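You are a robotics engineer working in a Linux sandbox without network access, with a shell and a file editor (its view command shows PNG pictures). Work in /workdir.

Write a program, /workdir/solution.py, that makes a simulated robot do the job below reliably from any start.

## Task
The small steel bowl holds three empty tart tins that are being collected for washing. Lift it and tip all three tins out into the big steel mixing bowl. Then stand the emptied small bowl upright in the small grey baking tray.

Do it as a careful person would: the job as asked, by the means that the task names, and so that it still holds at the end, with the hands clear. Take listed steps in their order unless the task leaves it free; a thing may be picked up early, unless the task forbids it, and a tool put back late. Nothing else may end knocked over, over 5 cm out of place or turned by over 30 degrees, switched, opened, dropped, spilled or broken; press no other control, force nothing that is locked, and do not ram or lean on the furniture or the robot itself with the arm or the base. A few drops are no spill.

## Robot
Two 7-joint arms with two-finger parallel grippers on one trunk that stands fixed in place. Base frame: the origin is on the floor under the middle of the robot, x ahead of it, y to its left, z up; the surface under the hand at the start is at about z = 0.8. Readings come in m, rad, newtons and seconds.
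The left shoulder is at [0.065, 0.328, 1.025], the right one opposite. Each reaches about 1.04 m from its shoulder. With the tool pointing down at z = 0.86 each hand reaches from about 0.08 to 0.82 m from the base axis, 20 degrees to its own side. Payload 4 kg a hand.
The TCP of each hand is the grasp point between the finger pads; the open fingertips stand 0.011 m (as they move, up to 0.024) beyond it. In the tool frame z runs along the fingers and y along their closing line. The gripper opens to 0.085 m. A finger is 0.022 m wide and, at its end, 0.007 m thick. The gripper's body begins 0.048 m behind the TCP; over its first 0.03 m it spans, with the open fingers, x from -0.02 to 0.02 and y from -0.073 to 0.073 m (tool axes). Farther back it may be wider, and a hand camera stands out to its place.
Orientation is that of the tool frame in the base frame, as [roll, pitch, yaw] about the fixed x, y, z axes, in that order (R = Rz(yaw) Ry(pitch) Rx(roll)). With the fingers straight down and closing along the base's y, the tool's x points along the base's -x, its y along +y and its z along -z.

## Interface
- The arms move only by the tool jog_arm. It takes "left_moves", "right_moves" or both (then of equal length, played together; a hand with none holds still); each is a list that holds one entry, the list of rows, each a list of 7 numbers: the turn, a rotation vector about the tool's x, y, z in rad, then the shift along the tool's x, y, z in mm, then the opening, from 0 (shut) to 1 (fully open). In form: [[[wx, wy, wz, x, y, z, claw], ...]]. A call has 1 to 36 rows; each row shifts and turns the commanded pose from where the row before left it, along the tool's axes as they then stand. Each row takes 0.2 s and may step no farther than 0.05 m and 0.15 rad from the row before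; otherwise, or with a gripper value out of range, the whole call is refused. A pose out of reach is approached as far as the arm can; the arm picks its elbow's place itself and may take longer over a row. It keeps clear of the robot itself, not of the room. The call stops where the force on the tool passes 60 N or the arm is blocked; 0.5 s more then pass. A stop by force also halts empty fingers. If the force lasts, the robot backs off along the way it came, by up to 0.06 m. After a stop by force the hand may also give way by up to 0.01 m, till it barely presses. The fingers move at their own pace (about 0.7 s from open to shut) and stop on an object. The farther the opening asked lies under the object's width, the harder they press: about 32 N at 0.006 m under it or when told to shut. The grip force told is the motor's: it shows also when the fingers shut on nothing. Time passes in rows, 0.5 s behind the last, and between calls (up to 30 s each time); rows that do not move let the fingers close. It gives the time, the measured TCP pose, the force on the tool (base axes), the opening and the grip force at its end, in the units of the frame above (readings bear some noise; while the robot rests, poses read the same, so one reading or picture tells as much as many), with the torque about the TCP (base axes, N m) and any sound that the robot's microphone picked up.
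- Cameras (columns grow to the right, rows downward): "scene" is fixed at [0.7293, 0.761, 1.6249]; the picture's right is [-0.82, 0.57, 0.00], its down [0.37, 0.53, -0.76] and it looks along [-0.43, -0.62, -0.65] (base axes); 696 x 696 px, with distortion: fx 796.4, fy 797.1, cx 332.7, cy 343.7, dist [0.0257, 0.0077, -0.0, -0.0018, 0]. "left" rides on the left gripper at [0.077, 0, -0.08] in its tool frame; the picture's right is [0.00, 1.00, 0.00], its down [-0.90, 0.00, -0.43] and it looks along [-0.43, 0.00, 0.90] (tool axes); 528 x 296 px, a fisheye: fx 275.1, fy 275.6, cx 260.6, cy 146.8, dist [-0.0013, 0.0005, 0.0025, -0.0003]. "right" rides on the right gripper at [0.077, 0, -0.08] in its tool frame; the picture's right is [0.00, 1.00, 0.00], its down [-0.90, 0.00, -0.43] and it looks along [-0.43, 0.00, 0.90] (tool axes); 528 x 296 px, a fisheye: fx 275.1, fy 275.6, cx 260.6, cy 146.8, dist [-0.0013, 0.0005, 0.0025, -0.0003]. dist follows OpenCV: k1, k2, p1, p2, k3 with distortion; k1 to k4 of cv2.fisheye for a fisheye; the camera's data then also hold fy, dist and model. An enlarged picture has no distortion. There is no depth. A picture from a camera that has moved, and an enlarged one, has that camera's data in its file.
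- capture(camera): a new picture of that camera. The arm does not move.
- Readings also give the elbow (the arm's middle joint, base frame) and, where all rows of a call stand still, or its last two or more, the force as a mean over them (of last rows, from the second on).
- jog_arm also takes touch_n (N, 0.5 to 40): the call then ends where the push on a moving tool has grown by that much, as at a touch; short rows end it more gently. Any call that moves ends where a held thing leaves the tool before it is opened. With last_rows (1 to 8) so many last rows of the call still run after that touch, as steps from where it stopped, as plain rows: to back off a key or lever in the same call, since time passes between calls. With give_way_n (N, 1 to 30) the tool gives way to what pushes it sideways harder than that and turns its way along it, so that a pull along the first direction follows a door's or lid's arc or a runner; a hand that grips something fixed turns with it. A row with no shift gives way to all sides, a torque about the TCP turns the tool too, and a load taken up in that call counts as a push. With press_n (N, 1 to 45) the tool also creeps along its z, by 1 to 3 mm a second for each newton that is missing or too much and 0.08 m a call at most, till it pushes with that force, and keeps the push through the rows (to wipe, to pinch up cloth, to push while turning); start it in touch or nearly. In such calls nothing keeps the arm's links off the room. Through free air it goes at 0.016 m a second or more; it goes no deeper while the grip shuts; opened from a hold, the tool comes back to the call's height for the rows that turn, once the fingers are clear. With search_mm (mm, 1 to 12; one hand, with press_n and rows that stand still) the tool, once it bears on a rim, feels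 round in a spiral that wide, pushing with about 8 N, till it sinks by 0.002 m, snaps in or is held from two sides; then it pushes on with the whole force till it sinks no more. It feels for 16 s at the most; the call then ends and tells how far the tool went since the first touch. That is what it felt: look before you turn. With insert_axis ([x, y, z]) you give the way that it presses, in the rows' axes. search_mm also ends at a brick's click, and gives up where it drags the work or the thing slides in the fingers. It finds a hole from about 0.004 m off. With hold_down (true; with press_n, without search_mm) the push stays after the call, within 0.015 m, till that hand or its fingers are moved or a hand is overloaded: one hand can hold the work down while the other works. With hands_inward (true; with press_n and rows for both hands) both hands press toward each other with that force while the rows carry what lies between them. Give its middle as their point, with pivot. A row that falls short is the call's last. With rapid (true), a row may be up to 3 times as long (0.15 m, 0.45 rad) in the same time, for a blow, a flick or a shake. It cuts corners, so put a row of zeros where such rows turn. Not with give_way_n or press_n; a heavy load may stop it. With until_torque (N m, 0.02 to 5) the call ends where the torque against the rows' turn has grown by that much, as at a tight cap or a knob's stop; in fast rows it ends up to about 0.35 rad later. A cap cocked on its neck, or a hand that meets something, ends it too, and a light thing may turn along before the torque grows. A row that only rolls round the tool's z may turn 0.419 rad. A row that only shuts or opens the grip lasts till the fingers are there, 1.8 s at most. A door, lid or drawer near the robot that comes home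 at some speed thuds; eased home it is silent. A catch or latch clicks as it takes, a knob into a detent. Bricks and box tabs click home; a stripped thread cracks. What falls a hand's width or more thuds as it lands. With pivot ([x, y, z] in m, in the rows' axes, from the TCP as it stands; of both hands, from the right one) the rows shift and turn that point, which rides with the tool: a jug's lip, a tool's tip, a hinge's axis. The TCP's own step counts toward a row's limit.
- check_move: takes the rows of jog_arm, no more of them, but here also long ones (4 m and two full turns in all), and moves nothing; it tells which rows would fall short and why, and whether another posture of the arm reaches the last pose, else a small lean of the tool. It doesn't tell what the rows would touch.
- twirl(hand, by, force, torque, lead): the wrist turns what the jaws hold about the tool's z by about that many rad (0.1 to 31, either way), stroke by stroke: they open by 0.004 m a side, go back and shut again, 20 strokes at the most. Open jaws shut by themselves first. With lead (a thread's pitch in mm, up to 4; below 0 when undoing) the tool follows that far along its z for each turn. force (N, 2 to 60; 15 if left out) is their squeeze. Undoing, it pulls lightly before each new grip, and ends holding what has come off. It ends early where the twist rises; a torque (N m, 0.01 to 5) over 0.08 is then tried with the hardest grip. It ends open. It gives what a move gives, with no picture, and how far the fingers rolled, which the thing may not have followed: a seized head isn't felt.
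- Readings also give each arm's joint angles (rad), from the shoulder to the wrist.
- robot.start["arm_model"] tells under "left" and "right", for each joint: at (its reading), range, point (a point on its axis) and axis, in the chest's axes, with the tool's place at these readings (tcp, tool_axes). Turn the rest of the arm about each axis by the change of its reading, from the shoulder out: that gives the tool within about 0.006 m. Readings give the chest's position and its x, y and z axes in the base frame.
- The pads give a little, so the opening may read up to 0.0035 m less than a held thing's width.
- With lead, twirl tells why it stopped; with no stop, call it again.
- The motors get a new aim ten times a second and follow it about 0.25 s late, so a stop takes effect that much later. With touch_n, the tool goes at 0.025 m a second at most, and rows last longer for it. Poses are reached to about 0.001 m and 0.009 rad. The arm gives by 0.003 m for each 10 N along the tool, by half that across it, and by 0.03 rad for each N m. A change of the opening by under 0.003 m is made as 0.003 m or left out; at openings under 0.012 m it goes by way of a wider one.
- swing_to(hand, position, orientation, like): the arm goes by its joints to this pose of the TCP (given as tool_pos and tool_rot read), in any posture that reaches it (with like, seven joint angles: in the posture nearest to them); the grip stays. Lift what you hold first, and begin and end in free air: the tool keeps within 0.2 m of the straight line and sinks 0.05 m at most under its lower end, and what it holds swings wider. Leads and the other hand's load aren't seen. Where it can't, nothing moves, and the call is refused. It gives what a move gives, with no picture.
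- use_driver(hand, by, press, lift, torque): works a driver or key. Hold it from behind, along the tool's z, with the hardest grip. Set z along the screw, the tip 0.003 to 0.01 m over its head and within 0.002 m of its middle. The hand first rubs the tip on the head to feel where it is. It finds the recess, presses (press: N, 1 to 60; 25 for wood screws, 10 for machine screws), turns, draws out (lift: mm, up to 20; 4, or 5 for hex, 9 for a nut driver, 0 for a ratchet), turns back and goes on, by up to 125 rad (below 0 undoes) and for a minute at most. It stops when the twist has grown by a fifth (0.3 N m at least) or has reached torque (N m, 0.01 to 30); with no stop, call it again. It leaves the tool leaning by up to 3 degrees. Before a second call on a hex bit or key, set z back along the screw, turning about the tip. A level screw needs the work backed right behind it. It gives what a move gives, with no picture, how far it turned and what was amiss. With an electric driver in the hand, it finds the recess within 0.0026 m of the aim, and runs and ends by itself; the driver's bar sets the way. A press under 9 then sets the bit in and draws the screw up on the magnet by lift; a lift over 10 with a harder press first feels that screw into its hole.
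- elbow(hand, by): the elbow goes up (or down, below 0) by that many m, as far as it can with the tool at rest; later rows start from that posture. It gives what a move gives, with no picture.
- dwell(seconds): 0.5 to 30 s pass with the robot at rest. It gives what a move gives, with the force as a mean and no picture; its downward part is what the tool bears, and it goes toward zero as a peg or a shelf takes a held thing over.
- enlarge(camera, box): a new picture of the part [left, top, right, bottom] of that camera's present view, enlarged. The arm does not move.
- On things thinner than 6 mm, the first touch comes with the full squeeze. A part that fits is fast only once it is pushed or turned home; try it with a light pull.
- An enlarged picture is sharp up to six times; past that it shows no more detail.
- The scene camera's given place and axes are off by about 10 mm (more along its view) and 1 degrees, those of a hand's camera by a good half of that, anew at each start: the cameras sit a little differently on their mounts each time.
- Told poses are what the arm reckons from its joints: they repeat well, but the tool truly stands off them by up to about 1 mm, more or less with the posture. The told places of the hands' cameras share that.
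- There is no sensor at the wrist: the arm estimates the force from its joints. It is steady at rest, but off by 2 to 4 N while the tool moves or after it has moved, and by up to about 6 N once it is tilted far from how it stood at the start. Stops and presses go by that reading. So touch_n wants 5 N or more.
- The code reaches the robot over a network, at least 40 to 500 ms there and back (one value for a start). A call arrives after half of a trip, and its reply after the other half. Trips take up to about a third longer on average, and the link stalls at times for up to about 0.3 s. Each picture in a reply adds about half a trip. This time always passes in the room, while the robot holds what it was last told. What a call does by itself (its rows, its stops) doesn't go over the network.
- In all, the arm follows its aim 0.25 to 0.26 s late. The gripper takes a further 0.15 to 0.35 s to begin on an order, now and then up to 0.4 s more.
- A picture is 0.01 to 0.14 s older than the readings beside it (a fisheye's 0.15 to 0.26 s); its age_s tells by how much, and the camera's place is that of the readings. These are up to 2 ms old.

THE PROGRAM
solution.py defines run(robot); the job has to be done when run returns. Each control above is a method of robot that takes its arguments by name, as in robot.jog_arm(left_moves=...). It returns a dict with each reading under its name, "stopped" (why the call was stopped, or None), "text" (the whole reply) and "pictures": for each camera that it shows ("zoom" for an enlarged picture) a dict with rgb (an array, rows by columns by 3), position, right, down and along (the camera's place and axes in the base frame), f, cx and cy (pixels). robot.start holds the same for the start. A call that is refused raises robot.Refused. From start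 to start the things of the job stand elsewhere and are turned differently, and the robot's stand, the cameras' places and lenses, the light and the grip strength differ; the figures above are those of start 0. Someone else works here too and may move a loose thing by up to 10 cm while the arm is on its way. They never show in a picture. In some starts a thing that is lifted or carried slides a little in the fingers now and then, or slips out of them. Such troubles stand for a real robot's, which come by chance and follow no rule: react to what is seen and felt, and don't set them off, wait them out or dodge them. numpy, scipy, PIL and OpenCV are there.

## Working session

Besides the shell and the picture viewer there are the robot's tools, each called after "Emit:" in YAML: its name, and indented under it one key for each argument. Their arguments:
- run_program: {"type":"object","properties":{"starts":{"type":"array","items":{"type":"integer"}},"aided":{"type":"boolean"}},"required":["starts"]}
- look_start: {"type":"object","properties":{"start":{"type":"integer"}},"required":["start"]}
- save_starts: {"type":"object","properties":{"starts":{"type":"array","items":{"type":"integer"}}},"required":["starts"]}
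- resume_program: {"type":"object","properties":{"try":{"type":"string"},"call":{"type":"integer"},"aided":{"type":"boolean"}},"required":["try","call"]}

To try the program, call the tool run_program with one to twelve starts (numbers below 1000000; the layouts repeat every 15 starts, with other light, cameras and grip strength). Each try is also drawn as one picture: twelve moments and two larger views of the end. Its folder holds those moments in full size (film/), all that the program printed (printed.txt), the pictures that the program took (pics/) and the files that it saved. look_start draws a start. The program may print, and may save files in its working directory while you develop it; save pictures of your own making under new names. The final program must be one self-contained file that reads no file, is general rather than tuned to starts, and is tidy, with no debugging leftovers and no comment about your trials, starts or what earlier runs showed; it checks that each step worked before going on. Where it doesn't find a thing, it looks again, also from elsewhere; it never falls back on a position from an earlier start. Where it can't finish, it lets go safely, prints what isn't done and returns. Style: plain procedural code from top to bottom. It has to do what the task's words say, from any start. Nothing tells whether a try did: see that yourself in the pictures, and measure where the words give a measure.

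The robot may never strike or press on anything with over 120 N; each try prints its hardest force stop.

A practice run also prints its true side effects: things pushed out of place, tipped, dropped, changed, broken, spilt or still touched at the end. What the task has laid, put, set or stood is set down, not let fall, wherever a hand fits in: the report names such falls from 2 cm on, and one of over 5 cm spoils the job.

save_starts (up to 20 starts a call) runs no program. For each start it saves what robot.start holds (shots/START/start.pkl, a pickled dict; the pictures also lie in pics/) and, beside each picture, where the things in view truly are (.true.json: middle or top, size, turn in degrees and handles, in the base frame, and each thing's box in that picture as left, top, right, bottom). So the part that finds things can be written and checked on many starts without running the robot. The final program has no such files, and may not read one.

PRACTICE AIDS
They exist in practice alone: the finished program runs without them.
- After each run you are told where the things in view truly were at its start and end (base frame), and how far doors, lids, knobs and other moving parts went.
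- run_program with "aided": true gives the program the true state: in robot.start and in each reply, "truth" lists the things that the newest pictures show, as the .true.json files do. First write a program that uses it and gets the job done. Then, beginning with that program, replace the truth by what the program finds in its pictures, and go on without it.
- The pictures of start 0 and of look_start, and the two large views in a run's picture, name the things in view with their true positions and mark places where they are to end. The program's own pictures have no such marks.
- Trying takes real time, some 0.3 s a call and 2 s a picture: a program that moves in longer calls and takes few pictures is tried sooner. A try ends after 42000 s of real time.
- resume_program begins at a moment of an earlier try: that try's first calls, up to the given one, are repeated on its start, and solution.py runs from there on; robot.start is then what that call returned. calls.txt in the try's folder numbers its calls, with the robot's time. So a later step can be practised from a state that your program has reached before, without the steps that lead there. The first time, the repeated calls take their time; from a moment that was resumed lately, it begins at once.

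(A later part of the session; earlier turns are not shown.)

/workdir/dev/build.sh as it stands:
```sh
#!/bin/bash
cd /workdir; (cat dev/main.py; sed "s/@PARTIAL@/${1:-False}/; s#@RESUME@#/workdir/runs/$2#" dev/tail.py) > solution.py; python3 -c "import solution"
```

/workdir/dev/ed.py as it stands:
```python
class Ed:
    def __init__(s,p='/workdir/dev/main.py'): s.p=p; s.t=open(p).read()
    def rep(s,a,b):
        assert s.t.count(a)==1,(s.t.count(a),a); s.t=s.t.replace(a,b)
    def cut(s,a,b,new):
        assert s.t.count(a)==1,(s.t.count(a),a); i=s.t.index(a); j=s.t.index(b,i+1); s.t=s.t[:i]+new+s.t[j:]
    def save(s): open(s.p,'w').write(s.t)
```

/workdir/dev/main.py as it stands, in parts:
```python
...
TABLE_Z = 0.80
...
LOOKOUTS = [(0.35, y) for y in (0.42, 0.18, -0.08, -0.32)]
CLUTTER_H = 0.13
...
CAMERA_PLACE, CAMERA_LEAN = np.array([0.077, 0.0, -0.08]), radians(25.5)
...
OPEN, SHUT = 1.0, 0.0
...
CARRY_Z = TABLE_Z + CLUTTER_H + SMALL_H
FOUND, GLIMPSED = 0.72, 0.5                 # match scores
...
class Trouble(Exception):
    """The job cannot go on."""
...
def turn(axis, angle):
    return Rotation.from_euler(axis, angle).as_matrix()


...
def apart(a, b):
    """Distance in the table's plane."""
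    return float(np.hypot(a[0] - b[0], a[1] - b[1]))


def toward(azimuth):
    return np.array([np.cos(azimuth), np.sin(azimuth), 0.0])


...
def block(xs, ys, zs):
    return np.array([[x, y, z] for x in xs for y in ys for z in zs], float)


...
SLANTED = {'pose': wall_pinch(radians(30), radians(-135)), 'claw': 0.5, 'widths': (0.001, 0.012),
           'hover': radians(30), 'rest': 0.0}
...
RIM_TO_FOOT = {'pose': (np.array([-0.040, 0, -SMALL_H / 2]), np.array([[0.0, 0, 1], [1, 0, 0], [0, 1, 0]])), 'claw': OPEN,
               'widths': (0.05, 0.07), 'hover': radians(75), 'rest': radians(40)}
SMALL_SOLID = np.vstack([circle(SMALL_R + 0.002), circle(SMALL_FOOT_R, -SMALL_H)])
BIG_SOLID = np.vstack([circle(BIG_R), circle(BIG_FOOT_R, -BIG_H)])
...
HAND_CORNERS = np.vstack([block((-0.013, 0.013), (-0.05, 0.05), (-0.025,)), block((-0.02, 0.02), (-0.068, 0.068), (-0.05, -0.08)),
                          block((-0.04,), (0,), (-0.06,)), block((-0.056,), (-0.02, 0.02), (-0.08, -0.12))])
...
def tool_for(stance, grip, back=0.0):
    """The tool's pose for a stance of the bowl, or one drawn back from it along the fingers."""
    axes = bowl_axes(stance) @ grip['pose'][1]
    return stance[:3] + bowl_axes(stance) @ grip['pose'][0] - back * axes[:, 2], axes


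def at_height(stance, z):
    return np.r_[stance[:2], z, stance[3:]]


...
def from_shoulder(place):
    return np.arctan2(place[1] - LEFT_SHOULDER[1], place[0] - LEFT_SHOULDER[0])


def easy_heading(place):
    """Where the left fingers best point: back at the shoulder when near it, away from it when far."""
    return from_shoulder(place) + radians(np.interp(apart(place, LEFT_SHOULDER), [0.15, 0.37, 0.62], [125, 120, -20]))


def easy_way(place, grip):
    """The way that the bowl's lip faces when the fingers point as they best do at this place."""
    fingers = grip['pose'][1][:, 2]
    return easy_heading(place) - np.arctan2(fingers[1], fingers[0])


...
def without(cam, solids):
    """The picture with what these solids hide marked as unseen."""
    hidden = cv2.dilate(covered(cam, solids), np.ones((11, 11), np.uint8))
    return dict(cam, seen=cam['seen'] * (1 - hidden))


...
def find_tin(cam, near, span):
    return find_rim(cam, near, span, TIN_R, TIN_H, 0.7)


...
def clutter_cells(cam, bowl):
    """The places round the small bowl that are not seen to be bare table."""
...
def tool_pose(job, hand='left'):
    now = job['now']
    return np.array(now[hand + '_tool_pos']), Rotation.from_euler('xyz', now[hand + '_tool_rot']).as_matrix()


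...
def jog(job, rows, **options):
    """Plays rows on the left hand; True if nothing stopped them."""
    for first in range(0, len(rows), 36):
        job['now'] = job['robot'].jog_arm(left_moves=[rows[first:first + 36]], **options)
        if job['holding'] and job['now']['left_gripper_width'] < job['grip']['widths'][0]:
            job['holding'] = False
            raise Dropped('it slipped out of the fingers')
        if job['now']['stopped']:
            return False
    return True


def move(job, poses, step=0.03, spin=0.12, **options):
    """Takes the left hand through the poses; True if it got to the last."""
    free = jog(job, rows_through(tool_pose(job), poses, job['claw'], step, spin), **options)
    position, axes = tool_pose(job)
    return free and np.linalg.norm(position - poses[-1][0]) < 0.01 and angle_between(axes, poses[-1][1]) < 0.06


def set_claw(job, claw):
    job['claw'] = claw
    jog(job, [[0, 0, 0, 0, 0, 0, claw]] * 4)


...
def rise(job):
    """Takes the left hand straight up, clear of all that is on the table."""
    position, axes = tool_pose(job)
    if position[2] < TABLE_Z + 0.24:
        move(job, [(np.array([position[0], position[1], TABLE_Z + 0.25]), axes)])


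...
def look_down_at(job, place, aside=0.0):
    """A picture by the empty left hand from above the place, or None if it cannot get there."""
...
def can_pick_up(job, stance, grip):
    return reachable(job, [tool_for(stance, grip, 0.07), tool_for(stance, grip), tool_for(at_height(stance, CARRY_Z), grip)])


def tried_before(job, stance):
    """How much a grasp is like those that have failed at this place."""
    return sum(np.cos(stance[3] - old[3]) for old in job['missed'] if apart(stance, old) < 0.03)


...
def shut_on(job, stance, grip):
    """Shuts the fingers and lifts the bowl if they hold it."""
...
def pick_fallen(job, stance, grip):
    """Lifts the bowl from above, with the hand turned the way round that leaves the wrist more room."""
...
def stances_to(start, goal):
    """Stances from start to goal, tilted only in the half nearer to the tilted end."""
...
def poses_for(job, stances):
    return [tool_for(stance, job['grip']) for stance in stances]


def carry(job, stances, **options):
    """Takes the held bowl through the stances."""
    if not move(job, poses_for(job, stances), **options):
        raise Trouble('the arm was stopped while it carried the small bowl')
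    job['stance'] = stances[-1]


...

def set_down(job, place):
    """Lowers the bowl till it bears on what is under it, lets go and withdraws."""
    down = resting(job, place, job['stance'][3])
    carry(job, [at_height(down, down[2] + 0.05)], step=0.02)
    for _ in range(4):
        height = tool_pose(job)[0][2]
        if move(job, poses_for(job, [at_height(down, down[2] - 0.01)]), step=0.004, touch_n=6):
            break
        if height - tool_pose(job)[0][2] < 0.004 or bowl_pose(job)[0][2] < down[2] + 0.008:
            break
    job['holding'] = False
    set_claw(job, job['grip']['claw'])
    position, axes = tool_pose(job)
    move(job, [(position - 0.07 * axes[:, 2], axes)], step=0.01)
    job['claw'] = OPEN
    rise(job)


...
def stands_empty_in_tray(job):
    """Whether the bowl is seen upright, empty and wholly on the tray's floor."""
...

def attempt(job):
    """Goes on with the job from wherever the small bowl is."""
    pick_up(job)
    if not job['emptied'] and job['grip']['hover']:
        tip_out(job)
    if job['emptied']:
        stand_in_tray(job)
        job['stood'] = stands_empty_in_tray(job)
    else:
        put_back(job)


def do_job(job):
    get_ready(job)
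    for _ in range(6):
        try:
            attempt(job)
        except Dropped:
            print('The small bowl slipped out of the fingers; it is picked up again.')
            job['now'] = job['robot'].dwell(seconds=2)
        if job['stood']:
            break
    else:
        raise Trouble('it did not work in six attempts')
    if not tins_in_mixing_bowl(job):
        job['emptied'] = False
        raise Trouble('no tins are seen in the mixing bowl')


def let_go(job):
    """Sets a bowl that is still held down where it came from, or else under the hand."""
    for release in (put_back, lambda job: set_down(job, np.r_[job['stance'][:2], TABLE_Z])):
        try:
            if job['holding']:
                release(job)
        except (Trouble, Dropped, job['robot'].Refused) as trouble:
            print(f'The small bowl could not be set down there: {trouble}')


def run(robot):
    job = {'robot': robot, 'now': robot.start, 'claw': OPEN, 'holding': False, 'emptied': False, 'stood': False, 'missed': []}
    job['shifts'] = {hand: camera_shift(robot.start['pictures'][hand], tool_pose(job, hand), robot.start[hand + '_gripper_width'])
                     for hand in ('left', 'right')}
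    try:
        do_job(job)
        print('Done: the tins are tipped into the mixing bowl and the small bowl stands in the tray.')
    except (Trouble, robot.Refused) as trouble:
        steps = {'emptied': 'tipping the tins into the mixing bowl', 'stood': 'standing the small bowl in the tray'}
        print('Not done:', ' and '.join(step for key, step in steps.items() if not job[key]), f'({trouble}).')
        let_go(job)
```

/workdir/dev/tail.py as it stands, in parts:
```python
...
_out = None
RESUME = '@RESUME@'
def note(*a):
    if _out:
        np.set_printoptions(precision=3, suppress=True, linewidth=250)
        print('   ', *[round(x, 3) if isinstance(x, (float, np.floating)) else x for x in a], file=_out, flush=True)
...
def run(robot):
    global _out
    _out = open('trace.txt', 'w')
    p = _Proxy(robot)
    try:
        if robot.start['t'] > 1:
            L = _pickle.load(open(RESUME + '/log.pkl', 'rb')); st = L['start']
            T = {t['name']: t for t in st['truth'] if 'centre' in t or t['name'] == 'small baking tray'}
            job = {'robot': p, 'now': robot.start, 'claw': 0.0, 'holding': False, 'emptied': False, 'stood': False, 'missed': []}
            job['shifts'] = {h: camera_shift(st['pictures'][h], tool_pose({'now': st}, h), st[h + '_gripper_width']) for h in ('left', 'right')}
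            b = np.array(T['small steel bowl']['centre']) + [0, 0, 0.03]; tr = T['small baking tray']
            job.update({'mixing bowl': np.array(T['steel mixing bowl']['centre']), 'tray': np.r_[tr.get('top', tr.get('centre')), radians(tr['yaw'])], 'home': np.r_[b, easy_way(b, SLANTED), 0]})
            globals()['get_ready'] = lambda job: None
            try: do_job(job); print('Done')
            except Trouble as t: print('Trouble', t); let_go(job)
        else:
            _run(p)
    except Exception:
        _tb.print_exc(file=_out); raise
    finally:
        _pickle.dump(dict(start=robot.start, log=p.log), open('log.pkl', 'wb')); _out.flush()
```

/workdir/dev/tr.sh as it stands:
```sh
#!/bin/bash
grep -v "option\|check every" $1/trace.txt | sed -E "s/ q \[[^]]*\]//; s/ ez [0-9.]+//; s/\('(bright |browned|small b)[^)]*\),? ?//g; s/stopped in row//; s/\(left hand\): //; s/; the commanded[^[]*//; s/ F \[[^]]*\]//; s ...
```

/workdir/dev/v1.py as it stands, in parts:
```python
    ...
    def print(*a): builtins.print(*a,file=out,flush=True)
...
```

```bash
cd /workdir && dev/tr.sh runs/015_start154 | tail -60; grep -n dwell runs/015_start154/calls.txt; cat runs/015_start154/printed.txt
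```

```text
    rim 0.05 0.552 [0.284 0.149 0.853]
33 swing_to left t 69.4 p [0.2457, -0.068, 1.0951] w 0.0853 0.1  [([0.277, 0.138, 0.845], 77)]
34 c left [([0.277, 0.138, 0.845], 77), ('steel m', [0.277, 0.144, 0.845], 0), ]
    rim 0.05 0.504 [0.327 0.133 0.859]
35 swing_to left t 76.8 p [0.3436, -0.2148, 1.0947] w 0.0853 0.0  [([0.277, 0.138, 0.845], 77)]
36 c left [([0.277, 0.138, 0.845], 77), ('steel m', [0.277, 0.144, 0.845], 0), ]
    rim 0.05 0.392 [ 0.326 -0.219  0.869]
37 swing_to left t 86.7 p [0.2881, 0.0827, 1.1023] w 0.0853 0.1  [([0.277, 0.138, 0.845], 77)]
38 c left [([0.277, 0.138, 0.845], 77), ('steel m', [0.277, 0.144, 0.845], 0), ]
39 swing_to left t 89.2 p [0.21, 0.0373, 1.0956] w 0.0853 0.0  [([0.277, 0.138, 0.845], 77)]
40 c left [([0.277, 0.138, 0.845], 77), ('steel m', [0.277, 0.144, 0.845], 0), ]
41 swing_to left t 91.8 p [0.2875, -0.0068, 1.0909] w 0.0853 0.0  [([0.277, 0.138, 0.845], 77)]
42 c left [([0.277, 0.138, 0.845], 77), ('steel m', [0.277, 0.144, 0.845], 0), ]
    fallen 0.83 [ 0.288  0.169  0.854 -1.28   0.329]
43 swing_to left t 103.8 p [0.268, 0.0925, 1.0403] w 0.0853 0.0  [([0.277, 0.138, 0.845], 77)]
45 j 4 t 105.6 p [0.2681, 0.0924, 1.0402] w 0.0853 0.1  [([0.277, 0.138, 0.845], 77)]
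46 j 17 t 112.8 p [0.2772, 0.1311, 0.8849] w 0.0853 0.2  [([0.277, 0.138, 0.845], 77)]
47 j 4 t 114.9 p [0.2773, 0.1309, 0.8853] w 0.0609 34.6  [([0.277, 0.14, 0.845], 77)]
48 j 7 t 117.0 p [0.2781, 0.131, 1.0226] w 0.0609 34.5  [([0.278, 0.14, 0.982], 77)]
50 j 4 t 118.8 p [0.2475, 0.0973, 0.9734] w 0.0609 34.2  [([0.251, 0.106, 0.933], 77)]
51 c left [([0.251, 0.106, 0.933], 77), ('steel m', [0.278, 0.144, 0.845], 0), ]
    rim 0.09 0.961 [0.277 0.145 0.888]
52 j 8 t 121.6 p [0.2789, 0.1469, 1.0097] w 0.0609 34.4  [([0.269, 0.135, 0.971], 112)]
53 j 2 t 122.8 p [0.2785, 0.1469, 1.0094] w 0.0609 34.2  [([0.268, 0.136, 0.971], 111)]
54 j 8 t 125.1 p [0.2461, 0.1008, 0.9745] w 0.0609 33.9  [([0.25, 0.11, 0.934], 76)]
56 j 24 t 130.9 p [0.36, -0.261, 0.9923] w 0.0592 27.9  [([0.364, -0.292, 0.97], 36)]
57 c right [([0.364, -0.293, 0.97], 35), ('steel m', [0.278, 0.144, 0.845], 0), ]
    tray 0.823 [ 0.362 -0.274  0.816  1.676]
58 j 4 t 133.3 p [0.3623, -0.272, 0.926] w 0.0592 28.2  [([0.367, -0.304, 0.904], 35)]
59 j 16 t 138.0 p [0.3622, -0.2719, 0.8657] w 0.0036 30.7 STOP  16 the held thing left the tool[([0.371, -0.337, 0.861], 36)]
60 dwell left t 140.8 p [0.3623, -0.2719, 0.8656] w 0.0036 30.7  [([0.371, -0.337, 0.861], 36)]
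61 j 7 t 142.9 p [0.3623, -0.2715, 1.0503] w 0.0036 30.6  [([0.371, -0.337, 1.046], 36)]
62 c scene [([0.371, -0.337, 1.046], 36), ('steel m', [0.278, 0.144, 0.845], 0), ]
    rim 0.05 0.646 [0.531 0.362 0.853]
63 c right [([0.371, -0.337, 1.045], 36), ('steel m', [0.278, 0.144, 0.845], 0), ]
    rim 0.05 0.606 [0.509 0.231 0.853]
    refused it found no way there; nothing moved
    refused it found no way there; nothing moved
    refused it found no way there; nothing moved
    refused it found no way there; nothing moved
    refused it found no way there; nothing moved
    refused it found no way there; nothing moved
    refused it found no way there; nothing moved
    refused it found no way there; nothing moved
    refused it found no way there; nothing moved
    refused it found no way there; nothing moved
    refused it found no way there; nothing moved
    refused it found no way there; nothing moved
    refused it found no way there; nothing moved
    refused it found no way there; nothing moved
    refused it found no way there; nothing moved
    refused it found no way there; nothing moved
    refused it found no way there; nothing moved
    refused it found no way there; nothing moved
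    refused it found no way there; nothing moved
    refused it found no way there; nothing moved
    refused it found no way there; nothing moved
    refused it found no way there; nothing moved
    refused it found no way there; nothing moved
    refused it found no way there; nothing moved
21:21 49.2 s dwell
61:61 140.8 s dwell
The small bowl slipped out of the fingers; it is picked up again.
The small bowl slipped out of the fingers; it is picked up again.
Not done: standing the small bowl in the tray (the small bowl was not found).
```

```bash
cd /workdir && cp dev/main.py dev/main_v4.py && python3 - <<'PY'
import sys; sys.path.insert(0,'dev')
from ed import Ed
e=Ed()
e.rep('''def set_down(job, place):
    """Lowers the bowl till it bears on what is under it, lets go and withdraws."""
''','''def release(job):
    """Lets go of the bowl, draws the fingers back and rises."""
    job['holding'] = False
    set_claw(job, job['grip']['claw'])
    position, axes = tool_pose(job)
    move(job, [(position - 0.07 * axes[:, 2], axes)], step=0.01)
    job['claw'] = OPEN
    rise(job)


def set_down(job, place):
    """Lowers the bowl till it bears on what is under it, and lets go."""
''')
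e.rep('''            break
    job['holding'] = False
    set_claw(job, job['grip']['claw'])
    position, axes = tool_pose(job)
    move(job, [(position - 0.07 * axes[:, 2], axes)], step=0.01)
    job['claw'] = OPEN
    rise(job)
''','''            break
    release(job)
''')
e.rep('''def attempt(job):
''','''def after_slip(job):
    """Lets a fallen bowl come to rest; one that is still caught in the fingers is lowered and let go."""
    print('The small bowl slipped in the fingers; it is picked up again.')
    job['slipped'] = True
    job['now'] = job['robot'].dwell(seconds=2)
    if job['now']['left_gripper_width'] > SLANTED['widths'][0]:
        position, axes = tool_pose(job)
        move(job, [(np.r_[position[:2], TABLE_Z + 0.04], axes)], step=0.004, touch_n=6)
        release(job)


def attempt(job):
''')
e.rep('''            print('The small bowl slipped out of the fingers; it is picked up again.')
            job['now'] = job['robot'].dwell(seconds=2)
''','''            after_slip(job)
''')
e.rep('''    for release in (put_back, lambda job: set_down(job, np.r_[job['stance'][:2], TABLE_Z])):
        try:
            if job['holding']:
                release(job)
''','''    for put_down in (put_back, lambda job: set_down(job, np.r_[job['stance'][:2], TABLE_Z])):
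        try:
            if job['holding']:
                put_down(job)
''')
e.rep('''    job = {'robot': robot, 'now': robot.start, 'claw': OPEN, 'holding': False, 'emptied': False, 'stood': False, 'missed': []}
''','''    job = {'robot': robot, 'now': robot.start, 'claw': OPEN, 'missed': [],
           'holding': False, 'slipped': False, 'emptied': False, 'stood': False}
''')
e.save()
t=Ed('/workdir/dev/tail.py')
t.rep("'emptied': False, 'stood': False, 'missed': []}","'emptied': EMPTIED, 'stood': False, 'missed': [], 'slipped': True, 'grip': RIM_TO_FOOT}")
t.rep("RESUME = '@RESUME@'","RESUME = '@RESUME@'\nEMPTIED = True")
t.rep("try: do_job(job); print('Done')","try: after_slip(job); do_job(job); print('Done')")
t.save()
PY
dev/tr.sh runs/015_start151 | grep -v refused | tail -70; grep -n dwell runs/015_start151/calls.txt; dev/build.sh False 015_start154
```

```text
    rim 0.05 0.959 [0.295 0.278 0.855]
11 j 8 t 33.7 p [0.3438, 0.2823, 0.8634] w 0.0431 0.1  [([0.297, 0.277, 0.83], 0)]
12 c left [([0.297, 0.277, 0.83], 0), ('steel m', [0.384, 0.067, 0.845], 0), ]
    rim 0.05 0.977 [0.296 0.277 0.857]
13 j 4 t 36.5 p [0.344, 0.2821, 0.8638] w 0.0055 21.5  [([0.297, 0.278, 0.83], 0)]
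14 j 7 t 38.7 p [0.3435, 0.2823, 0.9944] w 0.0044 20.7  [([0.295, 0.282, 0.958], 6)]
INJECTED at [0.3619, 0.119, 0.9919]
16 j 3 t 43.6 p [0.3618, 0.1191, 0.992] w 0.0 18.2  [([0.336, 0.204, 0.841], 77)]
17 dwell left t 46.4 p [0.3618, 0.1191, 0.992] w 0.0 19.1  [([0.336, 0.204, 0.841], 77)]
18 j 2 t 47.6 p [0.3615, 0.1195, 1.0507] w 0.0 18.1  [([0.336, 0.204, 0.841], 77)]
19 c scene [([0.336, 0.204, 0.841], 77), ('steel m', [0.384, 0.065, 0.845], 0), ]
    rim 0.05 0.483 [0.104 0.389 0.867]
20 c right [([0.336, 0.204, 0.841], 77), ('steel m', [0.384, 0.065, 0.845], 0), ]
    rim 0.05 0.607 [0.33  0.256 0.867]
21 swing_to left t 51.9 p [0.3605, 0.1561, 1.0946] w 0.0 18.5  [([0.336, 0.204, 0.841], 77)]
22 j 4 t 54.4 p [0.3605, 0.1561, 1.0947] w 0.0851 0.0  [([0.336, 0.204, 0.841], 77)]
23 c left [([0.336, 0.204, 0.841], 77), ('steel m', [0.384, 0.065, 0.845], 0), ]
    rim 0.05 0.486 [0.352 0.05  0.869]
24 swing_to left t 57.4 p [0.4297, 0.3519, 1.0946] w 0.0851 0.0  [([0.336, 0.204, 0.841], 77)]
25 c left [([0.336, 0.204, 0.841], 77), ('steel m', [0.384, 0.065, 0.845], 0), ]
    rim 0.05 0.547 [0.332 0.241 0.859]
26 swing_to left t 60.7 p [0.3564, 0.0745, 1.0944] w 0.0851 0.0  [([0.336, 0.204, 0.841], 77)]
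27 c left [([0.336, 0.204, 0.841], 77), ('steel m', [0.384, 0.065, 0.845], 0), ]
    rim 0.05 0.5 [0.33  0.218 0.857]
28 swing_to left t 65.0 p [0.2456, -0.0679, 1.0944] w 0.0851 0.1  [([0.336, 0.204, 0.841], 77)]
29 c left [([0.336, 0.204, 0.841], 77), ('steel m', [0.384, 0.065, 0.845], 0), ]
    rim 0.05 0.56 [0.353 0.055 0.861]
30 swing_to left t 72.7 p [0.3434, -0.2156, 1.0946] w 0.0851 0.1  [([0.336, 0.204, 0.841], 77)]
31 c left [([0.336, 0.204, 0.841], 77), ('steel m', [0.384, 0.065, 0.845], 0), ]
    rim 0.05 0.499 [ 0.254 -0.174  0.869]
32 swing_to left t 81.8 p [0.3583, 0.0282, 1.1022] w 0.0851 0.1  [([0.336, 0.204, 0.841], 77)]
33 c left [([0.336, 0.204, 0.841], 77), ('steel m', [0.384, 0.065, 0.845], 0), ]
34 swing_to left t 84.5 p [0.28, -0.0171, 1.0934] w 0.0851 0.0  [([0.336, 0.204, 0.841], 77)]
35 c left [([0.336, 0.204, 0.841], 77), ('steel m', [0.384, 0.065, 0.845], 0), ]
36 swing_to left t 87.5 p [0.3573, -0.0611, 1.0927] w 0.0851 0.0  [([0.336, 0.204, 0.841], 77)]
37 c left [([0.336, 0.204, 0.841], 77), ('steel m', [0.384, 0.065, 0.845], 0), ]
    fallen 0.634 [ 0.333  0.216  0.862 -0.091  0.052]
38 swing_to left t 97.2 p [0.3756, 0.1575, 1.1014] w 0.0851 0.1  [([0.336, 0.204, 0.841], 77)]
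39 c left [([0.336, 0.204, 0.841], 77), ('steel m', [0.384, 0.065, 0.845], 0), ]
40 swing_to left t 100.1 p [0.2973, 0.112, 1.0974] w 0.0851 0.1  [([0.336, 0.204, 0.841], 77)]
41 c left [([0.336, 0.204, 0.841], 77), ('steel m', [0.384, 0.065, 0.845], 0), ]
42 swing_to left t 102.9 p [0.3754, 0.0674, 1.0907] w 0.0851 0.1  [([0.336, 0.204, 0.841], 77)]
43 c left [([0.336, 0.204, 0.841], 77), ('steel m', [0.384, 0.065, 0.845], 0), ]
    fallen 0.84 [ 0.332  0.237  0.847 -1.317 -0.209]
44 swing_to left t 115.3 p [0.3439, 0.1607, 1.0348] w 0.0851 0.1  [([0.336, 0.204, 0.841], 77)]
46 j 4 t 117.2 p [0.344, 0.1608, 1.0345] w 0.0851 0.0  [([0.336, 0.204, 0.841], 77)]
47 j 16 t 124.4 p [0.338, 0.198, 0.8789] w 0.0851 0.0  [([0.336, 0.204, 0.841], 77)]
48 j 4 t 126.6 p [0.3381, 0.1979, 0.8799] w 0.0607 22.6  [([0.335, 0.206, 0.841], 77)]
49 j 8 t 129.1 p [0.3377, 0.1982, 1.0228] w 0.0607 22.8  [([0.335, 0.207, 0.984], 77)]
51 j 9 t 132.0 p [0.3485, 0.033, 0.9723] w 0.0583 22.7  [([0.356, 0.045, 0.936], 68)]
    >> heard: thud
52 c left [([0.356, 0.046, 0.936], 69), ('steel m', [0.391, 0.05, 0.845], 0), ]
    rim 0.09 0.94 [0.394 0.055 0.884]
54 j 1 t 134.1 p [0.3641, 0.0112, 0.9742] w 0.0583 22.6  [([0.371, 0.024, 0.938], 69)]
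55 c left [([0.371, 0.024, 0.938], 69), ('steel m', [0.391, 0.05, 0.845], 0), ]
    rim 0.09 0.958 [0.395 0.055 0.882]
56 j 8 t 137.3 p [0.3961, 0.0575, 1.01] w 0.0583 22.1  [([0.39, 0.05, 0.972], 104)]
57 j 2 t 138.5 p [0.3959, 0.0574, 1.0098] w 0.0583 22.3  [([0.39, 0.05, 0.972], 104)]
58 j 8 t 140.9 p [0.365, 0.0118, 0.9734] w 0.0583 21.6  [([0.372, 0.024, 0.937], 69)]
60 j 24 t 146.9 p [0.4394, -0.2098, 0.9936] w 0.0583 22.8  [([0.449, -0.241, 0.972], 34)]
61 c right [([0.449, -0.241, 0.972], 34), ('steel m', [0.391, 0.05, 0.845], 0), ]
    tray 0.932 [ 0.438 -0.214  0.816  1.676]
62 j 4 t 149.5 p [0.4363, -0.2122, 0.9258] w 0.0583 22.1  [([0.447, -0.243, 0.904], 33)]
63 j 15 t 153.5 p [0.437, -0.2116, 0.8651] w 0.0484 1.7  [([0.449, -0.249, 0.856], 14)]
64 dwell left t 156.3 p [0.4375, -0.2115, 0.8647] w 0.004 19.3  [([0.456, -0.273, 0.861], 35)]
65 j 7 t 158.5 p [0.4368, -0.2109, 1.0502] w 0.004 19.2  [([0.455, -0.272, 1.046], 35)]
66 c scene [([0.456, -0.272, 1.046], 35), ('steel m', [0.391, 0.05, 0.845], 0), ]
    rim 0.05 0.492 [0.099 0.384 0.859]
67 c right [([0.455, -0.272, 1.046], 35), ('steel m', [0.391, 0.05, 0.845], 0), ]
    rim 0.05 0.497 [ 0.262 -0.406  0.869]
18:18 46.4 s dwell
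65:65 156.3 s dwell
```

Emit:
resume_program:
  try: "015_start154"
  call: 61
  aided: true

```text
start 154: the program ran to its end; ended at 203 s after 29 calls; force stops 0; side effects: none; picture: runs/016_start154/film.png
truly, at the start (base frame, m): small steel bowl middle [0.199, 0.411, 0.83], turned -173.0 degrees; steel mixing bowl middle [0.276, 0.143, 0.845], turned -1.0 degrees; bright tart tin middle [0.199, 0.411, 0.819], turned -172.0 degrees; small baking tray top [0.359, -0.267, 0.803], turned 96.0 degrees; tart shell middle [0.577, 0.065, 0.901], turned -26.0 degrees; tart shell middle [0.604, -0.004, 0.901], turned 161.0 degrees; tart shell middle [0.544, 0.028, 0.841], turned 150.0 degrees; tart shell middle [0.532, -0.098, 0.841], turned 33.0 degrees; tart shell middle [0.622, 0.122, 0.901], turned -48.0 degrees; tart shell middle [0.649, 0.055, 0.901], turned -86.0 degrees; tart shell middle [0.585, 0.088, 0.841], turned 101.0 degrees; tart shell middle [0.676, -0.015, 0.901], turned -171.0 degrees; custard jug middle [0.501, 0.226, 0.86], turned -94.0 degrees; tart shell middle [0.694, 0.111, 0.901], turned 92.0 degrees; tart shell middle [0.61, -0.217, 0.871], turned -22.0 degrees; tart shell middle [0.72, 0.043, 0.901], turned 112.0 degrees
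truly, at the end (base frame, m): small steel bowl middle [0.355, -0.273, 0.834], turned -73.0 degrees; steel mixing bowl middle [0.278, 0.144, 0.845], turned -3.0 degrees; bright tart tin middle [0.296, 0.13, 0.828], turned 6.0 degrees; browned tart tin middle [0.295, 0.13, 0.824], turned 78.0 degrees; bright tart tin middle [0.276, 0.144, 0.811], turned -114.0 degrees; small baking tray top [0.359, -0.268, 0.803], turned 96.0 degrees; tart shell middle [0.577, 0.065, 0.901], turned -26.0 degrees; tart shell middle [0.544, 0.028, 0.841], turned 150.0 degrees; custard jug middle [0.501, 0.226, 0.86], turned -94.0 degrees; tart shell middle [0.532, -0.098, 0.841], turned 33.0 degrees; tart shell middle [0.604, -0.004, 0.901], turned 161.0 degrees; tart shell middle [0.585, 0.088, 0.841], turned 101.0 degrees; tart shell middle [0.622, 0.122, 0.901], turned -48.0 degrees; tart shell middle [0.569, -0.156, 0.871], turned -162.0 degrees; small baking tray middle [0.359, -0.268, 0.808], turned 96.0 degrees; tart shell middle [0.649, 0.055, 0.901], turned -86.0 degrees
The small bowl slipped in the fingers; it is picked up again.
Done
```

```bash
cd /workdir && python3 - <<'PY'
import sys; sys.path.insert(0,'dev')
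from ed import Ed
e=Ed()
e.rep('''               'widths': (0.05, 0.07), 'hover': radians(75), 'rest': radians(40)}
''','''               'widths': (0.05, 0.07), 'hover': radians(75), 'rest': radians(40)}
ACROSS_TIN = {'pose': (np.array([0, 0, 0.005]), turn('x', np.pi)), 'claw': OPEN, 'widths': (0.05, 0.075)}
''')
e.rep('''block((-0.04,), (0,), (-0.06,)), block((-0.056,), (-0.02, 0.02), (-0.08, -0.12))])''',
      '''block((-0.04,), (0,), (-0.06,)), block((-0.056,), (-0.02, 0.02), (-0.08, -0.12)), CAMERA_PLACE])''')
e.cut('''def choose_slanted(job, bowl, cam):''','''def shut_on(''','''def room_for_hand(stance, grip, cells):
    """How far the hand's low parts keep from the cells that other things take up."""
    position, axes = tool_for(stance, grip)
    points = np.vstack([HAND_CORNERS, HAND_CORNERS - [0, 0, 0.025]]) @ axes.T + position
    low = points[points[:, 2] < TABLE_Z + CLUTTER_H, :2]
    return np.linalg.norm(low[:, None] - cells, axis=2).min(initial=0.025)


def choose_slanted(job, bowl, cam):
    """The bowl's stance for a grasp that the arm reaches and that keeps the hand off other things."""
    cells = clutter_cells(cam, bowl)
    options = []
    for change in radians(np.arange(-60, 91, 10)):
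        stance = np.r_[bowl, easy_way(bowl, SLANTED) + change, 0]
        options.append((abs(change) - 60 * room_for_hand(stance, SLANTED, cells) + 2 * tried_before(job, stance), stance))
    for _, stance in sorted(options, key=lambda option: option[0]):
        if can_pick_up(job, stance, SLANTED):
            note('chosen', np.degrees(stance[3] - easy_way(bowl, SLANTED)))
            return stance
    raise Trouble('the small bowl is out of reach')


''')
e.rep('''    job['tray'] = tray
    job['emptied'] = ridge''','''    job.update({'tray': tray, 'small bowl': bowl})
    job['emptied'] = ridge''')
e.rep('''def after_slip(job):
''','''def spilt_tin(job):
    """A tin that lies outside the bowls, seen at the same place from two sides, and the second picture."""
    bowls = [SMALL_SOLID + job['small bowl'], BIG_SOLID + job['mixing bowl']]
    for spot in LOOKOUTS:
        cam = look_down_at(job, spot)
        score, glimpse = find_tin(without(cam, bowls), spot, 0.25) if cam else (0.0, None)
        if score > GLIMPSED:
            cam = look_down_at(job, glimpse, 0.07 * toward(easy_heading(glimpse)))
            score, tin = find_tin(without(cam, bowls), glimpse, 0.02) if cam else (0.0, None)
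            if score > FOUND and apart(tin, glimpse) < 0.012:
                return tin, cam
    return None, None


def gather_tins(job):
    """Puts tins that a fall has spilt back into the small bowl, which then has to be tipped again."""
    for _ in range(5):
        tin, cam = spilt_tin(job)
        if tin is None:
            return
        job['emptied'] = False
        cells = clutter_cells(cam, tin)
        stances = [np.r_[tin, from_shoulder(tin) + change, 0] for change in radians(np.arange(-80, 81, 20))]
        stance = max(stances, key=lambda s: room_for_hand(s, ACROSS_TIN, cells) - 0.01 * tried_before(job, s))
        if not pick_fallen(job, stance, ACROSS_TIN):
            job['missed'].append(stance)
            continue
        inside = np.r_[job['small bowl'] - [0, 0, 0.005], from_shoulder(job['small bowl']), 0]
        carry(job, stances_to(job['stance'], at_height(inside, CARRY_Z)) + [at_height(inside, inside[2] + 0.03)])
        move(job, poses_for(job, [inside]), step=0.004, touch_n=6)
        job['grip'] = dict(job['grip'], claw=(job['now']['left_gripper_width'] + 0.008) / 0.085)
        release(job)
        job['stood'] = False
    raise Trouble('a spilt tin could not be picked up')


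def after_slip(job):
''')
e.rep('''        job['stood'] = stands_empty_in_tray(job)
    else:
''','''        job['stood'] = stands_empty_in_tray(job)
        if job['stood'] and job['slipped']:
            gather_tins(job)
    else:
''')
e.save()
PY
dev/build.sh False 015_start151
```

```text
(no output)
```

Emit:
resume_program:
  try: "015_start151"
  call: 65
  aided: true

```text
start 151: the program ran to its end; ended at 568 s after 165 calls; force stops 0; side effects: none; picture: runs/017_start151/film.png
truly, at the start (base frame, m): small steel bowl middle [0.297, 0.277, 0.83], turned -54.0 degrees; steel mixing bowl middle [0.384, 0.067, 0.845], turned 98.0 degrees; bright tart tin middle [0.297, 0.277, 0.819], turned -52.0 degrees; small baking tray top [0.442, -0.22, 0.803], turned 96.0 degrees; small baking tray middle [0.442, -0.22, 0.808], turned 96.0 degrees; tart shell middle [0.617, -0.052, 0.841], turned 33.0 degrees; tart shell middle [0.646, -0.119, 0.841], turned 62.0 degrees; custard jug middle [0.588, 0.273, 0.86], turned -94.0 degrees; tart shell middle [0.694, -0.171, 0.871], turned -22.0 degrees; tart shell middle [0.663, 0.111, 0.901], turned -27.0 degrees
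truly, at the end (base frame, m): small steel bowl middle [0.434, -0.216, 0.834], turned 89.0 degrees; steel mixing bowl middle [0.392, 0.09, 0.845], turned 102.0 degrees; bright tart tin middle [0.379, 0.088, 0.811], turned -175.0 degrees; browned tart tin middle [0.381, 0.093, 0.823], turned 43.0 degrees; bright tart tin middle [0.376, 0.084, 0.817], turned 44.0 degrees; small baking tray middle [0.442, -0.22, 0.808], turned 96.0 degrees; tart shell middle [0.617, -0.052, 0.841], turned 33.0 degrees; tart shell middle [0.629, 0.074, 0.841], turned 149.0 degrees; tart shell middle [0.663, 0.111, 0.901], turned -27.0 degrees; tart shell middle [0.653, -0.11, 0.871], turned -162.0 degrees; tart shell middle [0.689, 0.042, 0.901], turned 160.0 degrees; tart shell middle [0.646, -0.119, 0.841], turned 62.0 degrees; tart shell middle [0.671, 0.134, 0.841], turned 100.0 degrees; custard jug middle [0.588, 0.273, 0.86], turned -94.0 degrees; tart shell middle [0.694, -0.171, 0.871], turned -22.0 degrees; tart shell middle [0.709, 0.168, 0.901], turned -49.0 degrees
The small bowl slipped in the fingers; it is picked up again.
The small bowl slipped in the fingers; it is picked up again.
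Done
```

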